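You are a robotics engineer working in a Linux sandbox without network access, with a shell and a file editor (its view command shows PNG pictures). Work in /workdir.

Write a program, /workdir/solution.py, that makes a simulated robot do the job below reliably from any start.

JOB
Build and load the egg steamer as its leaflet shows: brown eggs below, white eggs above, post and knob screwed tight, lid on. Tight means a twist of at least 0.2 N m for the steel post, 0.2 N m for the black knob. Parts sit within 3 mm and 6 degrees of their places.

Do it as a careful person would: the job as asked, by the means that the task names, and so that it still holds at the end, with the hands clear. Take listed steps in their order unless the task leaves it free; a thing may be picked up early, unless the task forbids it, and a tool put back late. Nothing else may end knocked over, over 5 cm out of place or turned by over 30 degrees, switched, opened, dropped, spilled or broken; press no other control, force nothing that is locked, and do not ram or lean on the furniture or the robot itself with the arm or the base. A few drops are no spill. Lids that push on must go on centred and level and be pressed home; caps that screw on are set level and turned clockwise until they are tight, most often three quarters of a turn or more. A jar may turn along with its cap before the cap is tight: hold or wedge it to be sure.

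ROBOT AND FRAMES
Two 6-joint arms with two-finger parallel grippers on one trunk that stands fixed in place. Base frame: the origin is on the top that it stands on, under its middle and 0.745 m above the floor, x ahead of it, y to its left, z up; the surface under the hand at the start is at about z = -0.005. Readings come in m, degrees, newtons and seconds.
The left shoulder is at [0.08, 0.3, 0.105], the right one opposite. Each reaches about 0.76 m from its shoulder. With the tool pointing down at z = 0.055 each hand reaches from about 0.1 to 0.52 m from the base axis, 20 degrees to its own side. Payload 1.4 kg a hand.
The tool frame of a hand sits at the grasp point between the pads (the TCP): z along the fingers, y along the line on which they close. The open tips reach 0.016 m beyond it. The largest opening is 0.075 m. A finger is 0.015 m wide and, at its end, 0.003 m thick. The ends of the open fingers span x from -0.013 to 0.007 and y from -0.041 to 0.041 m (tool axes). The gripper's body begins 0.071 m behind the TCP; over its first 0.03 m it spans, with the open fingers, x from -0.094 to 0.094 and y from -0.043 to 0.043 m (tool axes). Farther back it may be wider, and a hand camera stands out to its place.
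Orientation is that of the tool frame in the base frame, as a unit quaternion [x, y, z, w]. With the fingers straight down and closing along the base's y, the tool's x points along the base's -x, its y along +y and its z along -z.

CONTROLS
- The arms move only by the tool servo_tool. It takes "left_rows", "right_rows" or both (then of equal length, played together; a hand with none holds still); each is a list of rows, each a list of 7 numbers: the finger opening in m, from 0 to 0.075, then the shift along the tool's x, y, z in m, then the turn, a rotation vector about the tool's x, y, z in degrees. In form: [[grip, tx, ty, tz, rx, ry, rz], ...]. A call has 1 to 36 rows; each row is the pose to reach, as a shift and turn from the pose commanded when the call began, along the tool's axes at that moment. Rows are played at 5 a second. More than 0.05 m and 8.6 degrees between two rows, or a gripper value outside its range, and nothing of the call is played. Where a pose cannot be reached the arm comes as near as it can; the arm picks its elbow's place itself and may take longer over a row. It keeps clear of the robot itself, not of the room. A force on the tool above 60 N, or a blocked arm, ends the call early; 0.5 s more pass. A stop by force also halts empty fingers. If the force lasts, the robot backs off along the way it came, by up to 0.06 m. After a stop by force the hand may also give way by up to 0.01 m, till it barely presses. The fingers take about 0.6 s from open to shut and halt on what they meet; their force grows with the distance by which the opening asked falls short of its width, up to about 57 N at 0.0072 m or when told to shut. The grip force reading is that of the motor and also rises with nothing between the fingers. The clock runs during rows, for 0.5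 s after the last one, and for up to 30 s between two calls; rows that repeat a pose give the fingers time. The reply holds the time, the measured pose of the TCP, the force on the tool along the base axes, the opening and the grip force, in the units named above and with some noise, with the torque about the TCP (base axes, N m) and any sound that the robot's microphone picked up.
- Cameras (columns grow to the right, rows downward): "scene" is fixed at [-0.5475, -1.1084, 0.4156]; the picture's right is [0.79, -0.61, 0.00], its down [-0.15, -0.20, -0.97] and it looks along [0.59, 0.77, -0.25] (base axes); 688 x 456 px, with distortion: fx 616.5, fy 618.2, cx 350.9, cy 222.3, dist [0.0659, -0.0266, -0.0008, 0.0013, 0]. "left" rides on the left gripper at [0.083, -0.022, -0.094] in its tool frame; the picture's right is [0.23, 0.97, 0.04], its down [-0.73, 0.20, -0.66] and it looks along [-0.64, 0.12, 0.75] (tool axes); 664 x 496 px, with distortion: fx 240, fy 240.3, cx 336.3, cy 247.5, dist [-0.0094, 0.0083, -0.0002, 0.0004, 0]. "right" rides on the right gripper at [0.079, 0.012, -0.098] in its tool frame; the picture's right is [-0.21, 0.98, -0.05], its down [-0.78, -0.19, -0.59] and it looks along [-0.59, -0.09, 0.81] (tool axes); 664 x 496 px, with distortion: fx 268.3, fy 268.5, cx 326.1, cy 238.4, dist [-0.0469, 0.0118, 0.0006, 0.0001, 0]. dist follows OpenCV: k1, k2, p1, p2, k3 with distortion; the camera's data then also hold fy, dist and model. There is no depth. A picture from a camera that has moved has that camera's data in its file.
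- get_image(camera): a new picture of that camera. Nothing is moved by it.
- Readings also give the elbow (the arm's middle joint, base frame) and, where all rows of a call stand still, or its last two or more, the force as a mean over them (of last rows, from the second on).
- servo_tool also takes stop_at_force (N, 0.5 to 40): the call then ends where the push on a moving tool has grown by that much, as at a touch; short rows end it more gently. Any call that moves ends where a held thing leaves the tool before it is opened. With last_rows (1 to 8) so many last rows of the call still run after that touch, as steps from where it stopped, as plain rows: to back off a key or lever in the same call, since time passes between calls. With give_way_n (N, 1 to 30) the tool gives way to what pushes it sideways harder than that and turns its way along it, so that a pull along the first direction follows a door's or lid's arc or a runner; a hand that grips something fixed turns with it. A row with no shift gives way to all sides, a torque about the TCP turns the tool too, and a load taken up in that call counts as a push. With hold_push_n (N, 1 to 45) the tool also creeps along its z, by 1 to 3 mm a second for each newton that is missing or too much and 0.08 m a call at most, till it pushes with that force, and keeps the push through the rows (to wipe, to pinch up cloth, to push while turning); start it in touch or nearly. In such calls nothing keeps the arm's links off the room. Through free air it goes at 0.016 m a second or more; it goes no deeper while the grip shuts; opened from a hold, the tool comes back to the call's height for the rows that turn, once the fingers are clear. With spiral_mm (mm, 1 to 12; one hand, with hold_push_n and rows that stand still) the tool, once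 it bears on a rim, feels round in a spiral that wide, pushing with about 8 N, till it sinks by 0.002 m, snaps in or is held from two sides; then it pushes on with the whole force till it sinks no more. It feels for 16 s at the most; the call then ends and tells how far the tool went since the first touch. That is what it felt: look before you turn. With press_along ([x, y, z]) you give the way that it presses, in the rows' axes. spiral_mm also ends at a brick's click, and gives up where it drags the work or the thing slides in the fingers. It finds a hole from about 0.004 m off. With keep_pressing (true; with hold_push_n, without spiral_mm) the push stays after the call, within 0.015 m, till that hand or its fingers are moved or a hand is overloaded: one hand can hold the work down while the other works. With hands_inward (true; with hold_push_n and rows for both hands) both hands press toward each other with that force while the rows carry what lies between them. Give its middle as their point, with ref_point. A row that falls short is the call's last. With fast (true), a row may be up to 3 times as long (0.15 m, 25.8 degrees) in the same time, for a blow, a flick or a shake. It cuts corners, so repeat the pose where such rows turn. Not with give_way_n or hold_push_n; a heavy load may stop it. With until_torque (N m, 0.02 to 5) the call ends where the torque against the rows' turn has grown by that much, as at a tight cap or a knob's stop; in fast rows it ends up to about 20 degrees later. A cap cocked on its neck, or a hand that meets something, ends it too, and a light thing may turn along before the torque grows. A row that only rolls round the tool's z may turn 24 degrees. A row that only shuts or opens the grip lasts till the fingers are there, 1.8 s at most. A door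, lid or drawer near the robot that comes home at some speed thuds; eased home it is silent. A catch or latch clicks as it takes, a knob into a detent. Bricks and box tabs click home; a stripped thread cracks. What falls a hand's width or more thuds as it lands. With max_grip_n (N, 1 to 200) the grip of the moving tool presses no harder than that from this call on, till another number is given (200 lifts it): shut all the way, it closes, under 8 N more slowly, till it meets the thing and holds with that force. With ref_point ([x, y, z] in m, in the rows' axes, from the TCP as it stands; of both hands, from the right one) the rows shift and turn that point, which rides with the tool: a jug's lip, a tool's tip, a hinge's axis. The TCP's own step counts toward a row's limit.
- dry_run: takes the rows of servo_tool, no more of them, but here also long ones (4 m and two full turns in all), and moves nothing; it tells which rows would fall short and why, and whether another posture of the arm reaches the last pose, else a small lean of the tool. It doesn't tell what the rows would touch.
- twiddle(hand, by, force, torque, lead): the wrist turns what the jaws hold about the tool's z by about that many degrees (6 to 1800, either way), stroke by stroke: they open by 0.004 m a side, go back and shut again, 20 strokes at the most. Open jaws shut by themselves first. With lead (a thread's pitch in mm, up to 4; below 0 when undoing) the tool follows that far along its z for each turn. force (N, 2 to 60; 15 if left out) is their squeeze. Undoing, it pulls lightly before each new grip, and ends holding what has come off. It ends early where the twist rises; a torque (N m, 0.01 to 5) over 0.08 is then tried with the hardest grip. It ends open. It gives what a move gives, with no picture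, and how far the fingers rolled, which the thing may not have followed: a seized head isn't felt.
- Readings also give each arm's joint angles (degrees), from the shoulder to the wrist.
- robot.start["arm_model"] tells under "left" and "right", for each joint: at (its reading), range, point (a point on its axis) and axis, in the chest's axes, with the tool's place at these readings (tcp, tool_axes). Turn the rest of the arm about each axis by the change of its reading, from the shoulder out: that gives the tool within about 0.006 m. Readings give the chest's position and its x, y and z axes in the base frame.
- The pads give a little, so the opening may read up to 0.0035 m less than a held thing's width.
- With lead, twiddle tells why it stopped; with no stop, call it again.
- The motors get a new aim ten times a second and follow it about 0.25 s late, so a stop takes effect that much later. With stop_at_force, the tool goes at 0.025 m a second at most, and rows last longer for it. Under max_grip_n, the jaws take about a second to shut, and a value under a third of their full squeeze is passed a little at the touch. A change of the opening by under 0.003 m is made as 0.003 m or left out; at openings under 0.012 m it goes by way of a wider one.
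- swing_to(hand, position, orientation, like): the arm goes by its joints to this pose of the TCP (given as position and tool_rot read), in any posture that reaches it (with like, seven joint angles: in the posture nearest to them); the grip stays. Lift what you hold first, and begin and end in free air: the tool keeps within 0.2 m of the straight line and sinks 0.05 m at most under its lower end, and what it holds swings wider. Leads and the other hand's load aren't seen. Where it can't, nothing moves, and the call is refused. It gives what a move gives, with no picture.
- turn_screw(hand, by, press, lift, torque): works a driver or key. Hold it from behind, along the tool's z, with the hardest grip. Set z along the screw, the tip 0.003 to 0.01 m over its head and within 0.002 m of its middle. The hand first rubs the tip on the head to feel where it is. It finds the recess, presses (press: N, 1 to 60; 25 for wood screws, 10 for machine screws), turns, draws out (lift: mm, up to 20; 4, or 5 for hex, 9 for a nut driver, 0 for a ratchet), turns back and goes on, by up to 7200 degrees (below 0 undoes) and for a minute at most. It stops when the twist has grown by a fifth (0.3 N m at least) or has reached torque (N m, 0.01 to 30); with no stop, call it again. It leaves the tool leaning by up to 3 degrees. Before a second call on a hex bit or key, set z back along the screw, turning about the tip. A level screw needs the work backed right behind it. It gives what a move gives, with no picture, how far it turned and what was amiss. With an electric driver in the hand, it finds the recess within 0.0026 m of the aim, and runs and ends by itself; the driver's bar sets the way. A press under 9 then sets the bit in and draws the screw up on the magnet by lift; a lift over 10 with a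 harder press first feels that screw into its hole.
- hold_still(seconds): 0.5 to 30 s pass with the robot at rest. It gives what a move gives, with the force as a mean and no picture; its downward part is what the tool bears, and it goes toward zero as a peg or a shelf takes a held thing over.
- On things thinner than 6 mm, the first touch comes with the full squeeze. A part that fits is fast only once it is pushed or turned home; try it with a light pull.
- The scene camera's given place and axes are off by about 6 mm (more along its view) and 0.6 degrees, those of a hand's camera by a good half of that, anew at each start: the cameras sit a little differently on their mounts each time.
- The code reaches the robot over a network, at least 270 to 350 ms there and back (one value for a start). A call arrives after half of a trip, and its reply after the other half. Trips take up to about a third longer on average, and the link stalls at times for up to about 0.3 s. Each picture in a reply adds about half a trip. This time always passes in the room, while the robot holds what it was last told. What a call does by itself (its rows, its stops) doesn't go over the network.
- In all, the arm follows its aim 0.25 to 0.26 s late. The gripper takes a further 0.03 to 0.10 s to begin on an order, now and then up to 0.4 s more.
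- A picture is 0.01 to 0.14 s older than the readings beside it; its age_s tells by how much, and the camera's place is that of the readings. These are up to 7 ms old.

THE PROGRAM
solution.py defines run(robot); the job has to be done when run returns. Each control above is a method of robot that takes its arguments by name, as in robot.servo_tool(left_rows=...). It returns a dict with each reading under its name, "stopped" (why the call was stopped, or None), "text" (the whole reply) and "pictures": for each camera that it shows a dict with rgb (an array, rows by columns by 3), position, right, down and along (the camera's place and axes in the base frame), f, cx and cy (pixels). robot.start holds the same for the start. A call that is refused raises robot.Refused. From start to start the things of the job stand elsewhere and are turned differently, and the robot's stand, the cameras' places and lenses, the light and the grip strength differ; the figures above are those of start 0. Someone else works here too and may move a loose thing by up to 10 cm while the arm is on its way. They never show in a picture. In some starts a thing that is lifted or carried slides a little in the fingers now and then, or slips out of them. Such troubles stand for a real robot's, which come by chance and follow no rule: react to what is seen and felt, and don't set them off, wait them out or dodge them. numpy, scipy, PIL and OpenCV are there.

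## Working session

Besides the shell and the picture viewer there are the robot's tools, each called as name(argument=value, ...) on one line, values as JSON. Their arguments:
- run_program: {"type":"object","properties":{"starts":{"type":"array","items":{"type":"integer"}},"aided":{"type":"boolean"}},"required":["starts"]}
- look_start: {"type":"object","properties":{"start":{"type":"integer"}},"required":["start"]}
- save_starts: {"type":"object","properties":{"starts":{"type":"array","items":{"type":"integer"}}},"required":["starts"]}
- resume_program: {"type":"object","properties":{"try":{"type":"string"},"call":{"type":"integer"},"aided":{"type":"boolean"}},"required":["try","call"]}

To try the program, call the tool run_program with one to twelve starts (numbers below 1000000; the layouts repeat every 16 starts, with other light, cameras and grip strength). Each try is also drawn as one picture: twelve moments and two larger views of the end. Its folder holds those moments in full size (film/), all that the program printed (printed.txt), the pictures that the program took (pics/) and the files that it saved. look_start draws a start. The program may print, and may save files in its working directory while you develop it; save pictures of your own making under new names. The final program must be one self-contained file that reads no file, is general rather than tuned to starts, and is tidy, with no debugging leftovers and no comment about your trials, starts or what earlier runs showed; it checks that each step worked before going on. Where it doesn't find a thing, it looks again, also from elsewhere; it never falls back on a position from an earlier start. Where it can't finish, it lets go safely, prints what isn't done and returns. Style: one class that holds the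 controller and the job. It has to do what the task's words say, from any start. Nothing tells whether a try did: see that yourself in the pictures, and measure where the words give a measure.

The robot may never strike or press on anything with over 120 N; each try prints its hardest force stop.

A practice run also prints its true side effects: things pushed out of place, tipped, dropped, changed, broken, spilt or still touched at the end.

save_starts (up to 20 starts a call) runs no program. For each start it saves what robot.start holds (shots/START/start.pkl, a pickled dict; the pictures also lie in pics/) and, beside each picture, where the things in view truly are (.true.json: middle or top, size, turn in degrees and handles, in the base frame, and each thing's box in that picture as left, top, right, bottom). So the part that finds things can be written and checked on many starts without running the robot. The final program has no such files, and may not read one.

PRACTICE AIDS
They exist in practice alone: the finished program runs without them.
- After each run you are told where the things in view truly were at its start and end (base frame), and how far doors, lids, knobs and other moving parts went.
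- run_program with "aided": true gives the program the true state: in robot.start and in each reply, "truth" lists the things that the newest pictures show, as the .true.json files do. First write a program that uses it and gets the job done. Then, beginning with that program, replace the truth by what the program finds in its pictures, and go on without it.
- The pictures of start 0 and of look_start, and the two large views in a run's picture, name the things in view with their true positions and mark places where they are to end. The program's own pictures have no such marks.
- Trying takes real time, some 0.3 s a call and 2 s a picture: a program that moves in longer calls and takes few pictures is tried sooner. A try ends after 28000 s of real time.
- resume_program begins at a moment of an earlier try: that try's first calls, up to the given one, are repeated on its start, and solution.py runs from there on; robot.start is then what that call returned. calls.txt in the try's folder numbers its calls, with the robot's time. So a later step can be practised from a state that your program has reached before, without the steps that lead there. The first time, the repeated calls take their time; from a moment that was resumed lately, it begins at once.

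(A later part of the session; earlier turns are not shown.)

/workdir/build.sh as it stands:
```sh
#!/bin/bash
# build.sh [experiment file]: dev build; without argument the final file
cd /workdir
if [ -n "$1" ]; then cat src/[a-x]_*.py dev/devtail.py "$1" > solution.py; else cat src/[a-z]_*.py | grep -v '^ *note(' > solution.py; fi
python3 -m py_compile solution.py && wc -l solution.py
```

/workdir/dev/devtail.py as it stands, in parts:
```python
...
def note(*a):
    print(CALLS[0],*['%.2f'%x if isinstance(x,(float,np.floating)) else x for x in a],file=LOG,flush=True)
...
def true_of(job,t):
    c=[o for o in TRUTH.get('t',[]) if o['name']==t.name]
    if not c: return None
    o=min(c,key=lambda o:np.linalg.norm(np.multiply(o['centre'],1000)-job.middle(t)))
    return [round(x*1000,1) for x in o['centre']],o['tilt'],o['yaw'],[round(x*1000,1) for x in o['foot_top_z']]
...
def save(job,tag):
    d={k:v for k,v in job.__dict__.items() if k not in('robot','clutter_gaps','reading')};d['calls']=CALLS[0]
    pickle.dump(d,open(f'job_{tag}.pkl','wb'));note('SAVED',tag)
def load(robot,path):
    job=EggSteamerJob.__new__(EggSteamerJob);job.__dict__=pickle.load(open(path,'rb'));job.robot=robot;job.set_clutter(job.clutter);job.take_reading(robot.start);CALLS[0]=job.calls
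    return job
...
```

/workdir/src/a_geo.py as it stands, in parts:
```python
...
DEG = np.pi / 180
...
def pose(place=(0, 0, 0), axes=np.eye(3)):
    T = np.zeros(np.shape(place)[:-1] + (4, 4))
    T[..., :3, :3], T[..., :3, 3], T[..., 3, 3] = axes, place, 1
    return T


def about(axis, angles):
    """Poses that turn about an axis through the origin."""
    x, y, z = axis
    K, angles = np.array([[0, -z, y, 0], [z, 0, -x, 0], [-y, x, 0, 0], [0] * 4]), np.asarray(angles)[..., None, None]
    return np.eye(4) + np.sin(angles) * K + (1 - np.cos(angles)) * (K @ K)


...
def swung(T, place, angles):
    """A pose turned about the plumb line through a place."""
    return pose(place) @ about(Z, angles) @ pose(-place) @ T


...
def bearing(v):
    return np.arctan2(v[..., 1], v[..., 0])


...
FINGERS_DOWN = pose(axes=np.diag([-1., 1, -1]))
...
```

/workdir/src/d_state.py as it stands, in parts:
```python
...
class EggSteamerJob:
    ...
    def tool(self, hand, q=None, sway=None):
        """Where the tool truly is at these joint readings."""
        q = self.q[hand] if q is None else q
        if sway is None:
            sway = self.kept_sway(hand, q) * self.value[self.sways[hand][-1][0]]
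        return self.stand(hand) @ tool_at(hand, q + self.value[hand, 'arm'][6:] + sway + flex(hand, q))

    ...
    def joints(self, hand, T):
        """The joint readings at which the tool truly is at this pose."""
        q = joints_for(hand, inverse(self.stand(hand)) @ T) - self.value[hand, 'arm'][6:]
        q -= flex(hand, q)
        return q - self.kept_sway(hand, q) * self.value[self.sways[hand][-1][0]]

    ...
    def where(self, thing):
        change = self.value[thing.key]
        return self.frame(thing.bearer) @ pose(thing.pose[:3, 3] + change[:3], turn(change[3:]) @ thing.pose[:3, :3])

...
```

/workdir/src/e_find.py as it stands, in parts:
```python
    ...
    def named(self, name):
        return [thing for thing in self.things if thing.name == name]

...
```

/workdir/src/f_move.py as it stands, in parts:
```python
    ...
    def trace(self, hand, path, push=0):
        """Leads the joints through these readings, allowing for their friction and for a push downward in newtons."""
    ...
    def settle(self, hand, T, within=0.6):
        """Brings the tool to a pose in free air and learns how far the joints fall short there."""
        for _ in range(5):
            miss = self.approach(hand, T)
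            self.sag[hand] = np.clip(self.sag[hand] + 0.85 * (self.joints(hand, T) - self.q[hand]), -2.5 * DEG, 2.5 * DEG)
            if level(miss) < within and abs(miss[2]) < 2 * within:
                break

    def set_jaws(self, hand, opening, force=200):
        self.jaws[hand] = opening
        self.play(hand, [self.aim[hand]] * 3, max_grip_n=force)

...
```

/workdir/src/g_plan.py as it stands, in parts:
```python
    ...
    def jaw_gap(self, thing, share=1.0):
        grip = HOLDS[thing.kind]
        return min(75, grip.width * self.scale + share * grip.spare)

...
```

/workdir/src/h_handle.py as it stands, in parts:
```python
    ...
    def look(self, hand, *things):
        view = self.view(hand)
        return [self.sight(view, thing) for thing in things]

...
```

```bash
cd /workdir/runs; d=$(ls -d 013*); grep -v " sight \|look" $d/notes.txt | cut -c1-230
```

```text
84 glide [-0.49  0.32  4.18] dq [-0.24 -0.24 -0.52  1.05 -0.71 -0.5 ] F [-0.3, 0.9, 2.1]
85   est steel post [ 234.57 -110.23   83.34] z0 48.2 tilt 0.5 true ([234.0, -109.0, 88.0], 0, -81.0, [50.0, 127.0])
85   est steamer base [ 234.56 -110.25   18.25] z0 -1.8 tilt 0.0 true ([234.0, -109.0, 28.0], 0, -11.0, [-1.0, 57.0])
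87 glide [-0.26 -0.77  1.29] dq [-0.48 -0.12  0.02  0.46 -0.59 -0.47] F [-1.2, 1.3, -2.9]
88   est steamer base [ 234.83 -110.03   18.24] z0 -1.8 tilt 0.0 true ([234.0, -109.0, 28.0], 0, -11.0, [-1.0, 57.0])
88   est steel post [ 234.48 -111.97   81.62] z0 46.5 tilt 2.2 true ([234.0, -109.0, 88.0], 0, -81.0, [50.0, 127.0])
88 grasp 0.33 2.19 [ 39.74  -1.75 112.2   65.21  -0.61  60.18]
88 range [ -99.05 -104.06 -109.15  111.17  105.67  100.26   94.95   89.73   84.6    79.55   74.59   69.71   64.9    60.15   55.48   50.86   46.29   41.78   37.31   32.89   28.5    24.15   19.82   15.52   11.24    6.98    2.74
   -1.49   -5.72   -9.94  -14.16  -18.38  -22.61  -26.84  -31.09  -35.36  -39.64  -43.95  -48.29  -52.66  -57.06  -61.51  -66.    -70.53  -75.12  -79.77  -84.49  -89.27  -94.12]
88 path 2 725.73 True True
90   est steamer base [ 235.02 -110.27   18.23] z0 -1.8 tilt 0.0 true ([234.0, -109.0, 28.0], 0, -11.0, [-1.0, 57.0])
90   est steel post [ 234.66 -112.18   81.59] z0 46.5 tilt 2.2 true ([234.0, -109.0, 88.0], 0, -81.0, [50.0, 127.0])
91 approach [-2.   -0.21  1.14] dq [-0.29 -0.35 -0.04  0.33 -1.01 -0.21] sag [-0.29 -0.18 -0.19  0.3  -1.1  -0.29] F [-1.5, -0.5, 1.4]
92 approach [ 0.47  1.23 -0.13] dq [-0.06  0.31 -0.32  0.06 -0.21 -0.18] sag [-0.04  0.11 -0.16  0.01 -0.25 -0.11] F [-1.0, 0.8, 2.1]
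93 approach [-0.79  0.77  0.29] dq [ 0.29 -0.2   0.12 -0.18  0.09  0.17] sag [ 0.01 -0.15  0.11 -0.04 -0.07  0.04] F [0.4, 0.0, 1.3]
94 approach [ 0.25 -1.04 -0.29] dq [-0.18  0.01  0.08  0.06 -0.01  0.  ] sag [-0.24  0.01  0.01  0.12 -0.15 -0.1 ] F [-1.1, 0.7, 1.3]
95 approach [-0.23 -1.29 -0.37] dq [ 0.01 -0.37  0.49 -0.27  0.19  0.09] sag [-0.08  0.01 -0.06  0.07 -0.14 -0.11] F [-0.2, 0.2, 1.8]
95 SAVED regrasp
97 turn 0 0 z 93.1 lag [-0.5   0.94 -0.46 -1.09 -0.64  0.25] F [-3.8, -3.1, 0.4] T [-0.05, -0.28, 0.09] ([234.0, -108.0, 89.0], 0, -111.0, [50.0, 127.0]) ([234.0, -108.0, 28.0], -11.0) -17.00
98 turn 0 1 z 92.8 lag [-0.69  0.71 -0.33 -1.16 -0.24 -0.35] F [-5.6, -2.7, 0.0] T [-0.09, -0.4, 0.08] ([234.0, -107.0, 88.0], 0, -141.0, [50.0, 127.0]) ([234.0, -107.0, 28.0], -12.0) -17.00
99 turn 0 2 z 93.1 lag [-0.89 -0.11  0.41 -0.68  0.15 -0.24] F [1.1, 4.4, 3.9] T [-0.39, -0.2, 0.05] ([234.0, -107.0, 88.0], 0, -171.0, [50.0, 127.0]) ([234.0, -107.0, 28.0], -12.0) -18.00
100 turn 0 3 z 92.8 lag [-0.93 -0.29  0.59 -0.25  0.74 -0.17] F [-0.8, 4.3, 3.3] T [-0.36, 0.07, 0.04] ([235.0, -107.0, 88.0], 0, 160.0, [50.0, 127.0]) ([235.0, -107.0, 28.0], -13.0) -19.00
102 SAVED s0
104 turn 1 0 z 94.3 lag [-0.65  1.24 -0.38 -0.67 -0.84  0.1 ] F [-2.9, -1.7, 2.0] T [-0.04, -0.29, 0.06] ([235.0, -106.0, 88.0], 0, 130.0, [50.0, 126.0]) ([235.0, -106.0, 28.0], -14.0) -20.00
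105 turn 1 1 z 94.2 lag [-0.86  0.88 -0.06 -1.   -0.54  0.08] F [-4.1, -1.4, 1.3] T [-0.16, -0.23, 0.05] ([235.0, -106.0, 88.0], 0, 100.0, [50.0, 126.0]) ([235.0, -106.0, 28.0], -14.0) -20.00
106 turn 1 2 z 94.5 lag [-0.73 -0.26  0.93 -0.84  0.16  0.12] F [1.4, 4.6, 2.5] T [-0.28, -0.08, 0.04] ([235.0, -107.0, 88.0], 0, 70.0, [50.0, 126.0]) ([235.0, -106.0, 28.0], -14.0) -20.00
107 turn 1 3 z 94.5 lag [-0.45 -0.79  1.5  -0.46  0.84  0.31] F [1.8, 4.0, 2.3] T [-0.23, 0.12, 0.06] ([238.0, -107.0, 88.0], 0, 40.0, [49.0, 126.0]) ([238.0, -107.0, 28.0], -17.0) -23.00
109 SAVED s1
111 turn 2 0 z 94.7 lag [-0.64  0.94  0.06 -0.01 -1.14  0.12] F [-2.9, -1.5, 1.5] T [-0.1, -0.34, 0.04] ([238.0, -107.0, 88.0], 0, 10.0, [49.0, 126.0]) ([238.0, -107.0, 28.0], -17.0) -23.00
112 turn 2 1 z 94.3 lag [-0.62  0.96  0.03 -0.28 -0.74  0.02] F [-3.6, -0.2, 2.0] T [-0.34, -0.3, 0.04] ([238.0, -107.0, 88.0], 0, -20.0, [49.0, 126.0]) ([238.0, -107.0, 28.0], -17.0) -23.00
113 turn 2 2 z 94.6 lag [-0.74 -0.43  1.31 -0.45 -0.64  0.01] F [2.9, 6.0, 3.8] T [-0.43, -0.14, 0.06] ([238.0, -107.0, 88.0], 0, -50.0, [49.0, 126.0]) ([238.0, -107.0, 28.0], -17.0) -23.00
114 turn 2 3 z 94.9 lag [-0.62 -0.18  1.15  0.08 -0.36 -0.06] F [4.8, 5.5, 4.1] T [-0.49, 0.14, 0.05] ([238.0, -107.0, 88.0], 0, -80.0, [49.0, 126.0]) ([238.0, -107.0, 28.0], -17.0) -23.00
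116 SAVED s2
118 turn 3 0 z 94.2 lag [-0.59  1.08 -0.19 -0.4  -1.04  0.16] F [-0.7, -2.2, 1.1] T [0.01, -0.26, 0.09] ([238.0, -107.0, 87.0], 0, -109.0, [49.0, 126.0]) ([237.0, -107.0, 28.0], -17.0) -23.00
119 turn 3 1 z 94.1 lag [-0.63  0.98 -0.04 -0.32 -0.74  0.11] F [-2.6, 1.1, 3.7] T [-0.24, -0.39, 0.08] ([238.0, -107.0, 87.0], 0, -138.0, [49.0, 126.0]) ([237.0, -107.0, 28.0], -17.0) -23.00
120 turn 3 2 z 94.5 lag [-0.63 -0.36  1.19 -0.41 -0.34  0.22] F [1.2, 4.0, 2.9] T [-0.33, -0.27, 0.04] ([238.0, -107.0, 87.0], 0, -168.0, [49.0, 126.0]) ([238.0, -107.0, 28.0], -17.0) -23.00
121 turn 3 3 z 94.5 lag [-0.52 -0.13  0.96  0.11 -0.26 -0.06] F [0.1, 0.2, 0.1] T [-0.21, -0.09, 0.05] ([238.0, -108.0, 88.0], 0, 163.0, [49.0, 126.0]) ([238.0, -107.0, 28.0], -17.0) -23.00
123 SAVED s3
125 turn 4 0 z 94.3 lag [-0.53  1.2  -0.33  0.03 -1.14  0.12] F [-5.2, -5.2, 0.4] T [0.11, -0.43, 0.06] ([237.0, -107.0, 87.0], 0, 133.0, [49.0, 126.0]) ([237.0, -107.0, 28.0], -17.0) -23.00
126 turn 4 1 z 93.9 lag [-0.67  0.83 -0.02 -0.7  -0.84  0.07] F [-3.4, -2.4, 0.3] T [-0.15, -0.22, 0.05] ([237.0, -107.0, 87.0], 0, 103.0, [49.0, 125.0]) ([237.0, -107.0, 28.0], -17.0) -23.00
127 turn 4 2 z 94.3 lag [-0.63 -0.37  1.08 -0.68 -0.24  0.22] F [-0.1, 4.1, 5.3] T [-0.38, -0.31, 0.05] ([237.0, -107.0, 87.0], 0, 73.0, [49.0, 125.0]) ([237.0, -107.0, 28.0], -17.0) -23.00
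128 turn 4 3 z 94.5 lag [-0.58 -0.24  1.   -0.11  0.04  0.08] F [2.9, 4.3, 4.1] T [-0.36, -0.02, 0.04] ([237.0, -108.0, 87.0], 0, 43.0, [49.0, 126.0]) ([237.0, -107.0, 28.0], -18.0) -23.00
130 SAVED s4
132 turn 5 0 z 94.0 lag [-0.6   1.05 -0.2  -0.45 -1.04  0.15] F [-2.4, 0.9, 4.5] T [-0.12, -0.33, 0.05] ([237.0, -107.0, 87.0], 0, 13.0, [48.0, 125.0]) ([237.0, -107.0, 28.0], -18.0) -23.00
133 turn 5 1 z 94.0 lag [-0.73  0.79  0.09 -0.55 -0.84  0.11] F [-2.7, 0.3, 1.5] T [-0.28, -0.27, 0.06] ([237.0, -107.0, 87.0], 0, -17.0, [48.0, 125.0]) ([237.0, -107.0, 28.0], -18.0) -23.00
134 turn 5 2 z 94.2 lag [-0.67 -0.2   0.96 -0.24 -0.45  0.18] F [-1.7, 1.8, 3.6] T [-0.36, -0.16, 0.05] ([237.0, -108.0, 87.0], 0, -46.0, [48.0, 125.0]) ([237.0, -107.0, 28.0], -18.0) -23.00
135 turn 5 3 z 94.4 lag [-0.61 -0.13  0.94  0.14 -0.27 -0.25] F [2.7, 5.8, 4.6] T [-0.45, 0.06, 0.07] ([237.0, -108.0, 87.0], 0, -77.0, [48.0, 125.0]) ([237.0, -107.0, 28.0], -18.0) -23.00
137 SAVED s5
139 turn 6 0 z 93.7 lag [-0.7   1.07 -0.31 -0.36 -1.14  0.16] F [-2.0, -2.5, 1.6] T [0.0, -0.21, 0.04] ([237.0, -107.0, 86.0], 0, -106.0, [48.0, 125.0]) ([237.0, -107.0, 28.0], -18.0) -24.00
140 turn 6 1 z 93.9 lag [-0.68  0.94 -0.1  -0.43 -0.74 -0.14] F [-1.9, 0.9, 0.8] T [-0.3, -0.36, 0.08] ([237.0, -107.0, 86.0], 0, -136.0, [48.0, 125.0]) ([237.0, -107.0, 28.0], -18.0) -24.00
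141 turn 6 2 z 94.1 lag [-0.72 -0.03  0.75 -0.19 -0.45  0.02] F [-2.1, 2.4, 2.8] T [-0.32, -0.3, -0.01] ([237.0, -108.0, 86.0], 0, -165.0, [48.0, 125.0]) ([237.0, -107.0, 28.0], -18.0) -24.00
142 turn 6 3 z 94.2 lag [-0.66 -0.19  0.95  0.1  -0.16 -0.  ] F [3.6, 5.1, 3.9] T [-0.46, 0.08, 0.07] ([237.0, -108.0, 86.0], 0, 165.0, [48.0, 125.0]) ([237.0, -107.0, 28.0], -18.0) -24.00
144 SAVED s6
146 turn 7 0 z 94.4 lag [-0.56  0.97 -0.03 -0.55 -1.04  0.09] F [-5.3, -4.7, 0.5] T [0.12, -0.4, 0.05] ([237.0, -107.0, 86.0], 0, 135.0, [48.0, 125.0]) ([237.0, -107.0, 28.0], -18.0) -24.00
147 turn 7 1 z 94.2 lag [-0.81  1.01 -0.09 -0.4  -0.84 -0.07] F [-2.6, -1.3, -0.9] T [-0.25, -0.25, 0.04] ([237.0, -107.0, 86.0], 0, 106.0, [48.0, 124.0]) ([237.0, -107.0, 28.0], -18.0) -24.00
148 turn 7 2 z 94.6 lag [-0.68 -0.2   1.05 -0.33 -0.45 -0.03] F [2.4, 4.8, 4.8] T [-0.36, -0.12, 0.06] ([237.0, -107.0, 86.0], 0, 76.0, [48.0, 125.0]) ([237.0, -107.0, 28.0], -19.0) -24.00
149 turn 7 3 z 94.8 lag [-0.49 -0.03  0.91  0.17 -0.06 -0.03] F [2.2, 4.9, 3.1] T [-0.38, 0.06, 0.05] ([237.0, -108.0, 86.0], 1, 46.0, [48.0, 125.0]) ([237.0, -107.0, 28.0], -19.0) -24.00
151 SAVED s7
153 turn 8 0 z 94.3 lag [-0.72  1.4  -0.52 -0.28 -1.24  0.14] F [-3.6, -2.7, 0.3] T [-0.1, -0.32, 0.05] ([237.0, -107.0, 86.0], 0, 16.0, [47.0, 124.0]) ([237.0, -107.0, 28.0], -19.0) -24.00
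154 turn 8 1 z 94.1 lag [-0.66  1.03 -0.17 -0.55 -0.74  0.08] F [-1.8, 0.2, 2.8] T [-0.31, -0.32, 0.03] ([237.0, -107.0, 86.0], 0, -14.0, [47.0, 124.0]) ([237.0, -107.0, 28.0], -19.0) -24.00
155 turn 8 2 z 94.4 lag [-0.52 -0.11  0.87 -0.43 -0.15  0.12] F [-1.3, 2.0, 0.3] T [-0.28, -0.2, 0.08] ([237.0, -107.0, 86.0], 0, -44.0, [47.0, 124.0]) ([237.0, -107.0, 28.0], -19.0) -25.00
156 turn 8 3 z 94.7 lag [-0.52 -0.31  1.11 -0.15  0.13  0.04] F [1.9, 4.3, 3.6] T [-0.37, 0.01, 0.03] ([237.0, -107.0, 86.0], 0, -74.0, [47.0, 124.0]) ([237.0, -107.0, 28.0], -19.0) -25.00
158 SAVED s8
160 turn 9 0 z 95.4 lag [-0.72  1.31 -0.12 -0.49 -1.14  0.13] F [-3.5, -1.3, 2.9] T [-0.06, -0.25, 0.04] ([237.0, -107.0, 85.0], 0, -103.0, [47.0, 124.0]) ([237.0, -107.0, 28.0], -19.0) -25.00
161 turn 9 1 z 95.4 lag [-0.71  1.14  0.09 -0.51 -0.84 -0.07] F [-3.1, -0.9, 2.1] T [-0.23, -0.26, 0.07] ([237.0, -107.0, 86.0], 0, -133.0, [47.0, 124.0]) ([237.0, -107.0, 28.0], -19.0) -25.00
162 turn 9 2 z 95.9 lag [-0.72 -0.11  1.26 -0.62 -0.54  0.03] F [3.3, 4.3, 3.9] T [-0.35, -0.21, 0.1] ([237.0, -107.0, 86.0], 0, -163.0, [47.0, 124.0]) ([237.0, -107.0, 28.0], -19.0) -25.00
163 turn 9 3 z 95.9 lag [-0.64 -0.13  1.28 -0.21 -0.26 -0.08] F [2.2, 4.4, 4.2] T [-0.47, 0.07, 0.08] ([237.0, -108.0, 86.0], 0, 167.0, [47.0, 124.0]) ([237.0, -107.0, 28.0], -19.0) -25.00
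165 SAVED s9
166   est steamer base [ 237.12 -108.84   18.18] z0 -1.9 tilt 0.0 true ([237.0, -107.0, 28.0], 0, -19.0, [-1.0, 57.0])
166   est steel post [ 237.27 -109.03   82.14] z0 47.0 tilt 1.1 true ([237.0, -107.0, 85.0], 0, 167.0, [47.0, 124.0])
166 SAVED end
```

```bash
cd /workdir; head -2 runs/013_start8/calls.txt; tail -2 runs/013_start8/calls.txt; cat > dev/x3.py <<'E'
def experiment(robot):
    job=load(robot,'/workdir/runs/013_start8/job_end.pkl');base=job.base;k=job.scale;h='right'
    post=job.named('steel post')[0];rack=[t for t in job.named('egg rack') if t.bearer is base][0]
    ax=job.where(base)[:3,3];t=job.tool(h);tool=pose((*ax[:2],92))@about(Z,bearing(-t[:3,0]))@FINGERS_DOWN
    job.settle(h,tool);a=0
    def turn_by(d,push):
        nonlocal a
        job.trace(h,job.joints(h,swung(tool,ax,-(a+np.arange(1,3)*d/2)*DEG)),push);a+=d
        r=job.reading;note('turn',a,push,'z %.1f'%job.tool(h)[2,3],'lag',(job.aim[h]-job.q[h])/DEG,'F',r[h+'_contact_force'],'T',r[h+'_ft_torque'],true_of(job,post)[2:],true_of(job,base)[::2],true_of(job,rack)[2])
    for stroke in range(10):
        job.set_jaws(h,0,60);a=0
        for i in range(8):
            turn_by(12,3)
            if abs(true_of(job,base)[2]+19)>10: break
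        else:
            job.set_jaws(h,job.jaw_gap(post,.6));job.trace(h,job.joints(h,swung(tool,ax,np.linspace(-a,0,16)[1:]*DEG)))
            continue
        break
    save(job,'snug')
    for push in(3,8,8,14,14,20,20,30,30): turn_by(7,push)
    job.set_jaws(h,job.jaw_gap(post,.6));job.look(h,base,post);save(job,'end')
E
./build.sh dev/x3.py
```

```text
1 1.3 s swing_to
2 2.3 s swing_to
165 383.9 s servo_tool
166 384.2 s get_image
1442 solution.py
```

resume_program(try="013_start8", call=166, aided=true)

```text
start 8: the program ran to its end; ended at 408 s after 18 calls; force stops 0; side effects: steamer post is still touched; picture: runs/014_start8/film.png
truly, at the start (base frame, m): steamer base middle [0.234, -0.109, 0.028], turned -11.0 degrees; egg rack middle [0.211, -0.343, 0.007], turned -93.0 degrees; glass collar middle [0.413, -0.12, 0.037], turned 97.0 degrees; egg rack middle [0.505, 0.151, 0.007], turned -86.0 degrees; glass lid middle [0.37, -0.345, 0.038], turned -122.0 degrees; brown egg middle [0.291, 0.303, 0.026], turned -98.0 degrees; brown egg middle [0.082, 0.076, 0.026], turned 3.0 degrees; brown egg middle [0.265, 0.401, 0.02], turned -103.0 degrees; white egg middle [0.462, 0.028, 0.026], turned -114.0 degrees; white egg middle [0.353, -0.031, 0.02], turned -155.0 degrees; white egg middle [0.13, 0.187, 0.026], turned 11.0 degrees; steel post middle [0.264, -0.486, 0.008], turned -37.0 degrees; black knob middle [0.091, -0.485, 0.011], turned -176.0 degrees; egg holder middle [0.309, 0.136, 0.007], turned -108.0 degrees; egg steamer leaflet middle [0.638, -0.183, 0.142], turned -101.0 degrees; purple topping pot middle [0.21, -0.587, 0.024], turned 103.0 degrees
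truly, at the end (base frame, m): steamer base middle [0.237, -0.107, 0.028], turned -37.0 degrees; egg rack middle [0.237, -0.107, 0.039], turned -38.0 degrees; glass collar middle [0.413, -0.12, 0.037], turned 97.0 degrees; egg rack middle [0.505, 0.151, 0.007], turned -86.0 degrees; glass lid middle [0.37, -0.345, 0.038], turned -122.0 degrees; brown egg middle [0.291, 0.303, 0.026], turned -98.0 degrees; brown egg middle [0.082, 0.076, 0.026], turned 3.0 degrees; brown egg middle [0.265, 0.401, 0.02], turned -103.0 degrees; white egg middle [0.462, 0.028, 0.026], turned -114.0 degrees; white egg middle [0.353, -0.031, 0.02], turned -155.0 degrees; white egg middle [0.13, 0.187, 0.026], turned 11.0 degrees; steel post middle [0.237, -0.107, 0.085], turned 126.0 degrees; black knob middle [0.091, -0.485, 0.011], turned -176.0 degrees; egg holder middle [0.309, 0.136, 0.007], turned -108.0 degrees; egg steamer leaflet middle [0.638, -0.183, 0.142], turned -101.0 degrees
```

```bash
cd /workdir/runs; d=$(ls -d 014*); grep -v " sight \|look" $d/notes.txt | cut -c1-230; cat $d/printed.txt
```

```text
167 approach [0.18 0.53 1.2 ] dq [-0.1   0.33 -0.62  0.6  -0.23 -0.34] sag [-0.09  0.32 -0.48  0.29 -0.31 -0.19] F [0.0, 0.5, 0.6]
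168 approach [-0.07  0.56  0.41] dq [ 0.16  0.05 -0.12 -0.01  0.17  0.42] sag [-0.    0.04  0.05 -0.21 -0.11  0.1 ] F [-1.5, 1.6, 2.0]
170 turn 12 3 z 91.6 lag [-0.43  1.29 -0.05 -0.43 -0.96  1.06] F [-3.0, -2.1, 3.7] T [-0.16, 0.01, 0.11] (156.0, [47.0, 124.0]) ([237.0, -107.0, 28.0], -19.0) -25.00
171 turn 24 3 z 91.5 lag [-0.35  1.18  0.03 -0.61 -0.77  1.23] F [-2.6, -1.5, 1.4] T [-0.05, 0.11, 0.18] (152.0, [47.0, 124.0]) ([237.0, -107.0, 28.0], -20.0) -20.00
172 turn 36 3 z 91.3 lag [-0.52  1.03  0.13 -0.64 -0.56  2.05] F [-1.1, -2.4, 1.2] T [0.0, 0.0, 0.29] (143.0, [47.0, 124.0]) ([238.0, -106.0, 28.0], -21.0) -22.00
173 turn 48 3 z 91.4 lag [-0.48  0.99  0.21 -0.53 -0.64  1.78] F [1.2, -1.3, 3.4] T [0.01, 0.15, 0.29] (132.0, [47.0, 124.0]) ([238.0, -106.0, 28.0], -32.0) -32.00
173 SAVED snug
174 turn 55 3 z 91.2 lag [-0.62  1.19 -0.07  0.04 -0.66  1.54] F [-0.4, -0.7, 0.6] T [0.07, 0.01, 0.25] (127.0, [47.0, 124.0]) ([237.0, -107.0, 28.0], -37.0) -37.00
175 turn 62 8 z 90.6 lag [-0.59  1.79  0.83 -0.99 -0.72  1.39] F [-3.1, -2.6, 5.8] T [-0.02, -0.16, 0.24] (127.0, [47.0, 124.0]) ([237.0, -107.0, 28.0], -37.0) -37.00
176 turn 69 8 z 90.4 lag [-0.55  1.8   0.78 -0.96 -0.61  1.12] F [-0.7, -1.1, 5.5] T [-0.04, 0.06, 0.2] (127.0, [47.0, 124.0]) ([237.0, -107.0, 28.0], -37.0) -37.00
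177 turn 76 14 z 89.5 lag [-0.68  2.67  1.69 -1.99 -0.37  2.  ] F [-1.2, -1.8, 11.1] T [-0.02, 0.06, 0.25] (126.0, [47.0, 124.0]) ([237.0, -107.0, 28.0], -37.0) -37.00
178 turn 83 14 z 89.2 lag [-0.6   2.52  1.79 -1.98 -0.    1.66] F [1.7, 2.9, 12.0] T [-0.1, 0.02, 0.29] (126.0, [47.0, 124.0]) ([237.0, -107.0, 28.0], -37.0) -37.00
179 turn 90 20 z 88.2 lag [-0.52  2.46  2.62 -2.75  0.7   1.02] F [1.6, 2.4, 15.4] T [-0.15, -0.03, 0.13] (126.0, [47.0, 124.0]) ([237.0, -107.0, 28.0], -37.0) -37.00
180 turn 97 20 z 87.7 lag [-0.59  2.06  2.91 -2.84  1.1   1.32] F [-0.6, 0.4, 13.3] T [0.01, 0.06, 0.25] (126.0, [47.0, 124.0]) ([237.0, -107.0, 28.0], -37.0) -38.00
181 turn 104 30 z 84.0 lag [-0.6   4.22  4.08 -3.14  2.54  1.06] F [2.1, 3.6, 24.6] T [-0.16, 0.09, 0.17] (126.0, [47.0, 124.0]) ([237.0, -107.0, 28.0], -37.0) -38.00
182 turn 111 30 z 83.9 lag [-0.45  3.74  3.78 -2.88  3.32  0.77] F [0.1, 2.4, 22.5] T [-0.07, 0.02, 0.09] (126.0, [47.0, 124.0]) ([237.0, -107.0, 28.0], -37.0) -38.00
184   est steamer base [ 237.19 -108.26   18.15] z0 -1.9 tilt 0.0 true ([237.0, -107.0, 28.0], 0, -37.0, [-1.0, 57.0])
184   est steel post [ 237.29 -108.57   82.15] z0 47.0 tilt 1.1 true ([237.0, -107.0, 85.0], 0, 126.0, [47.0, 124.0])
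184 SAVED end
```

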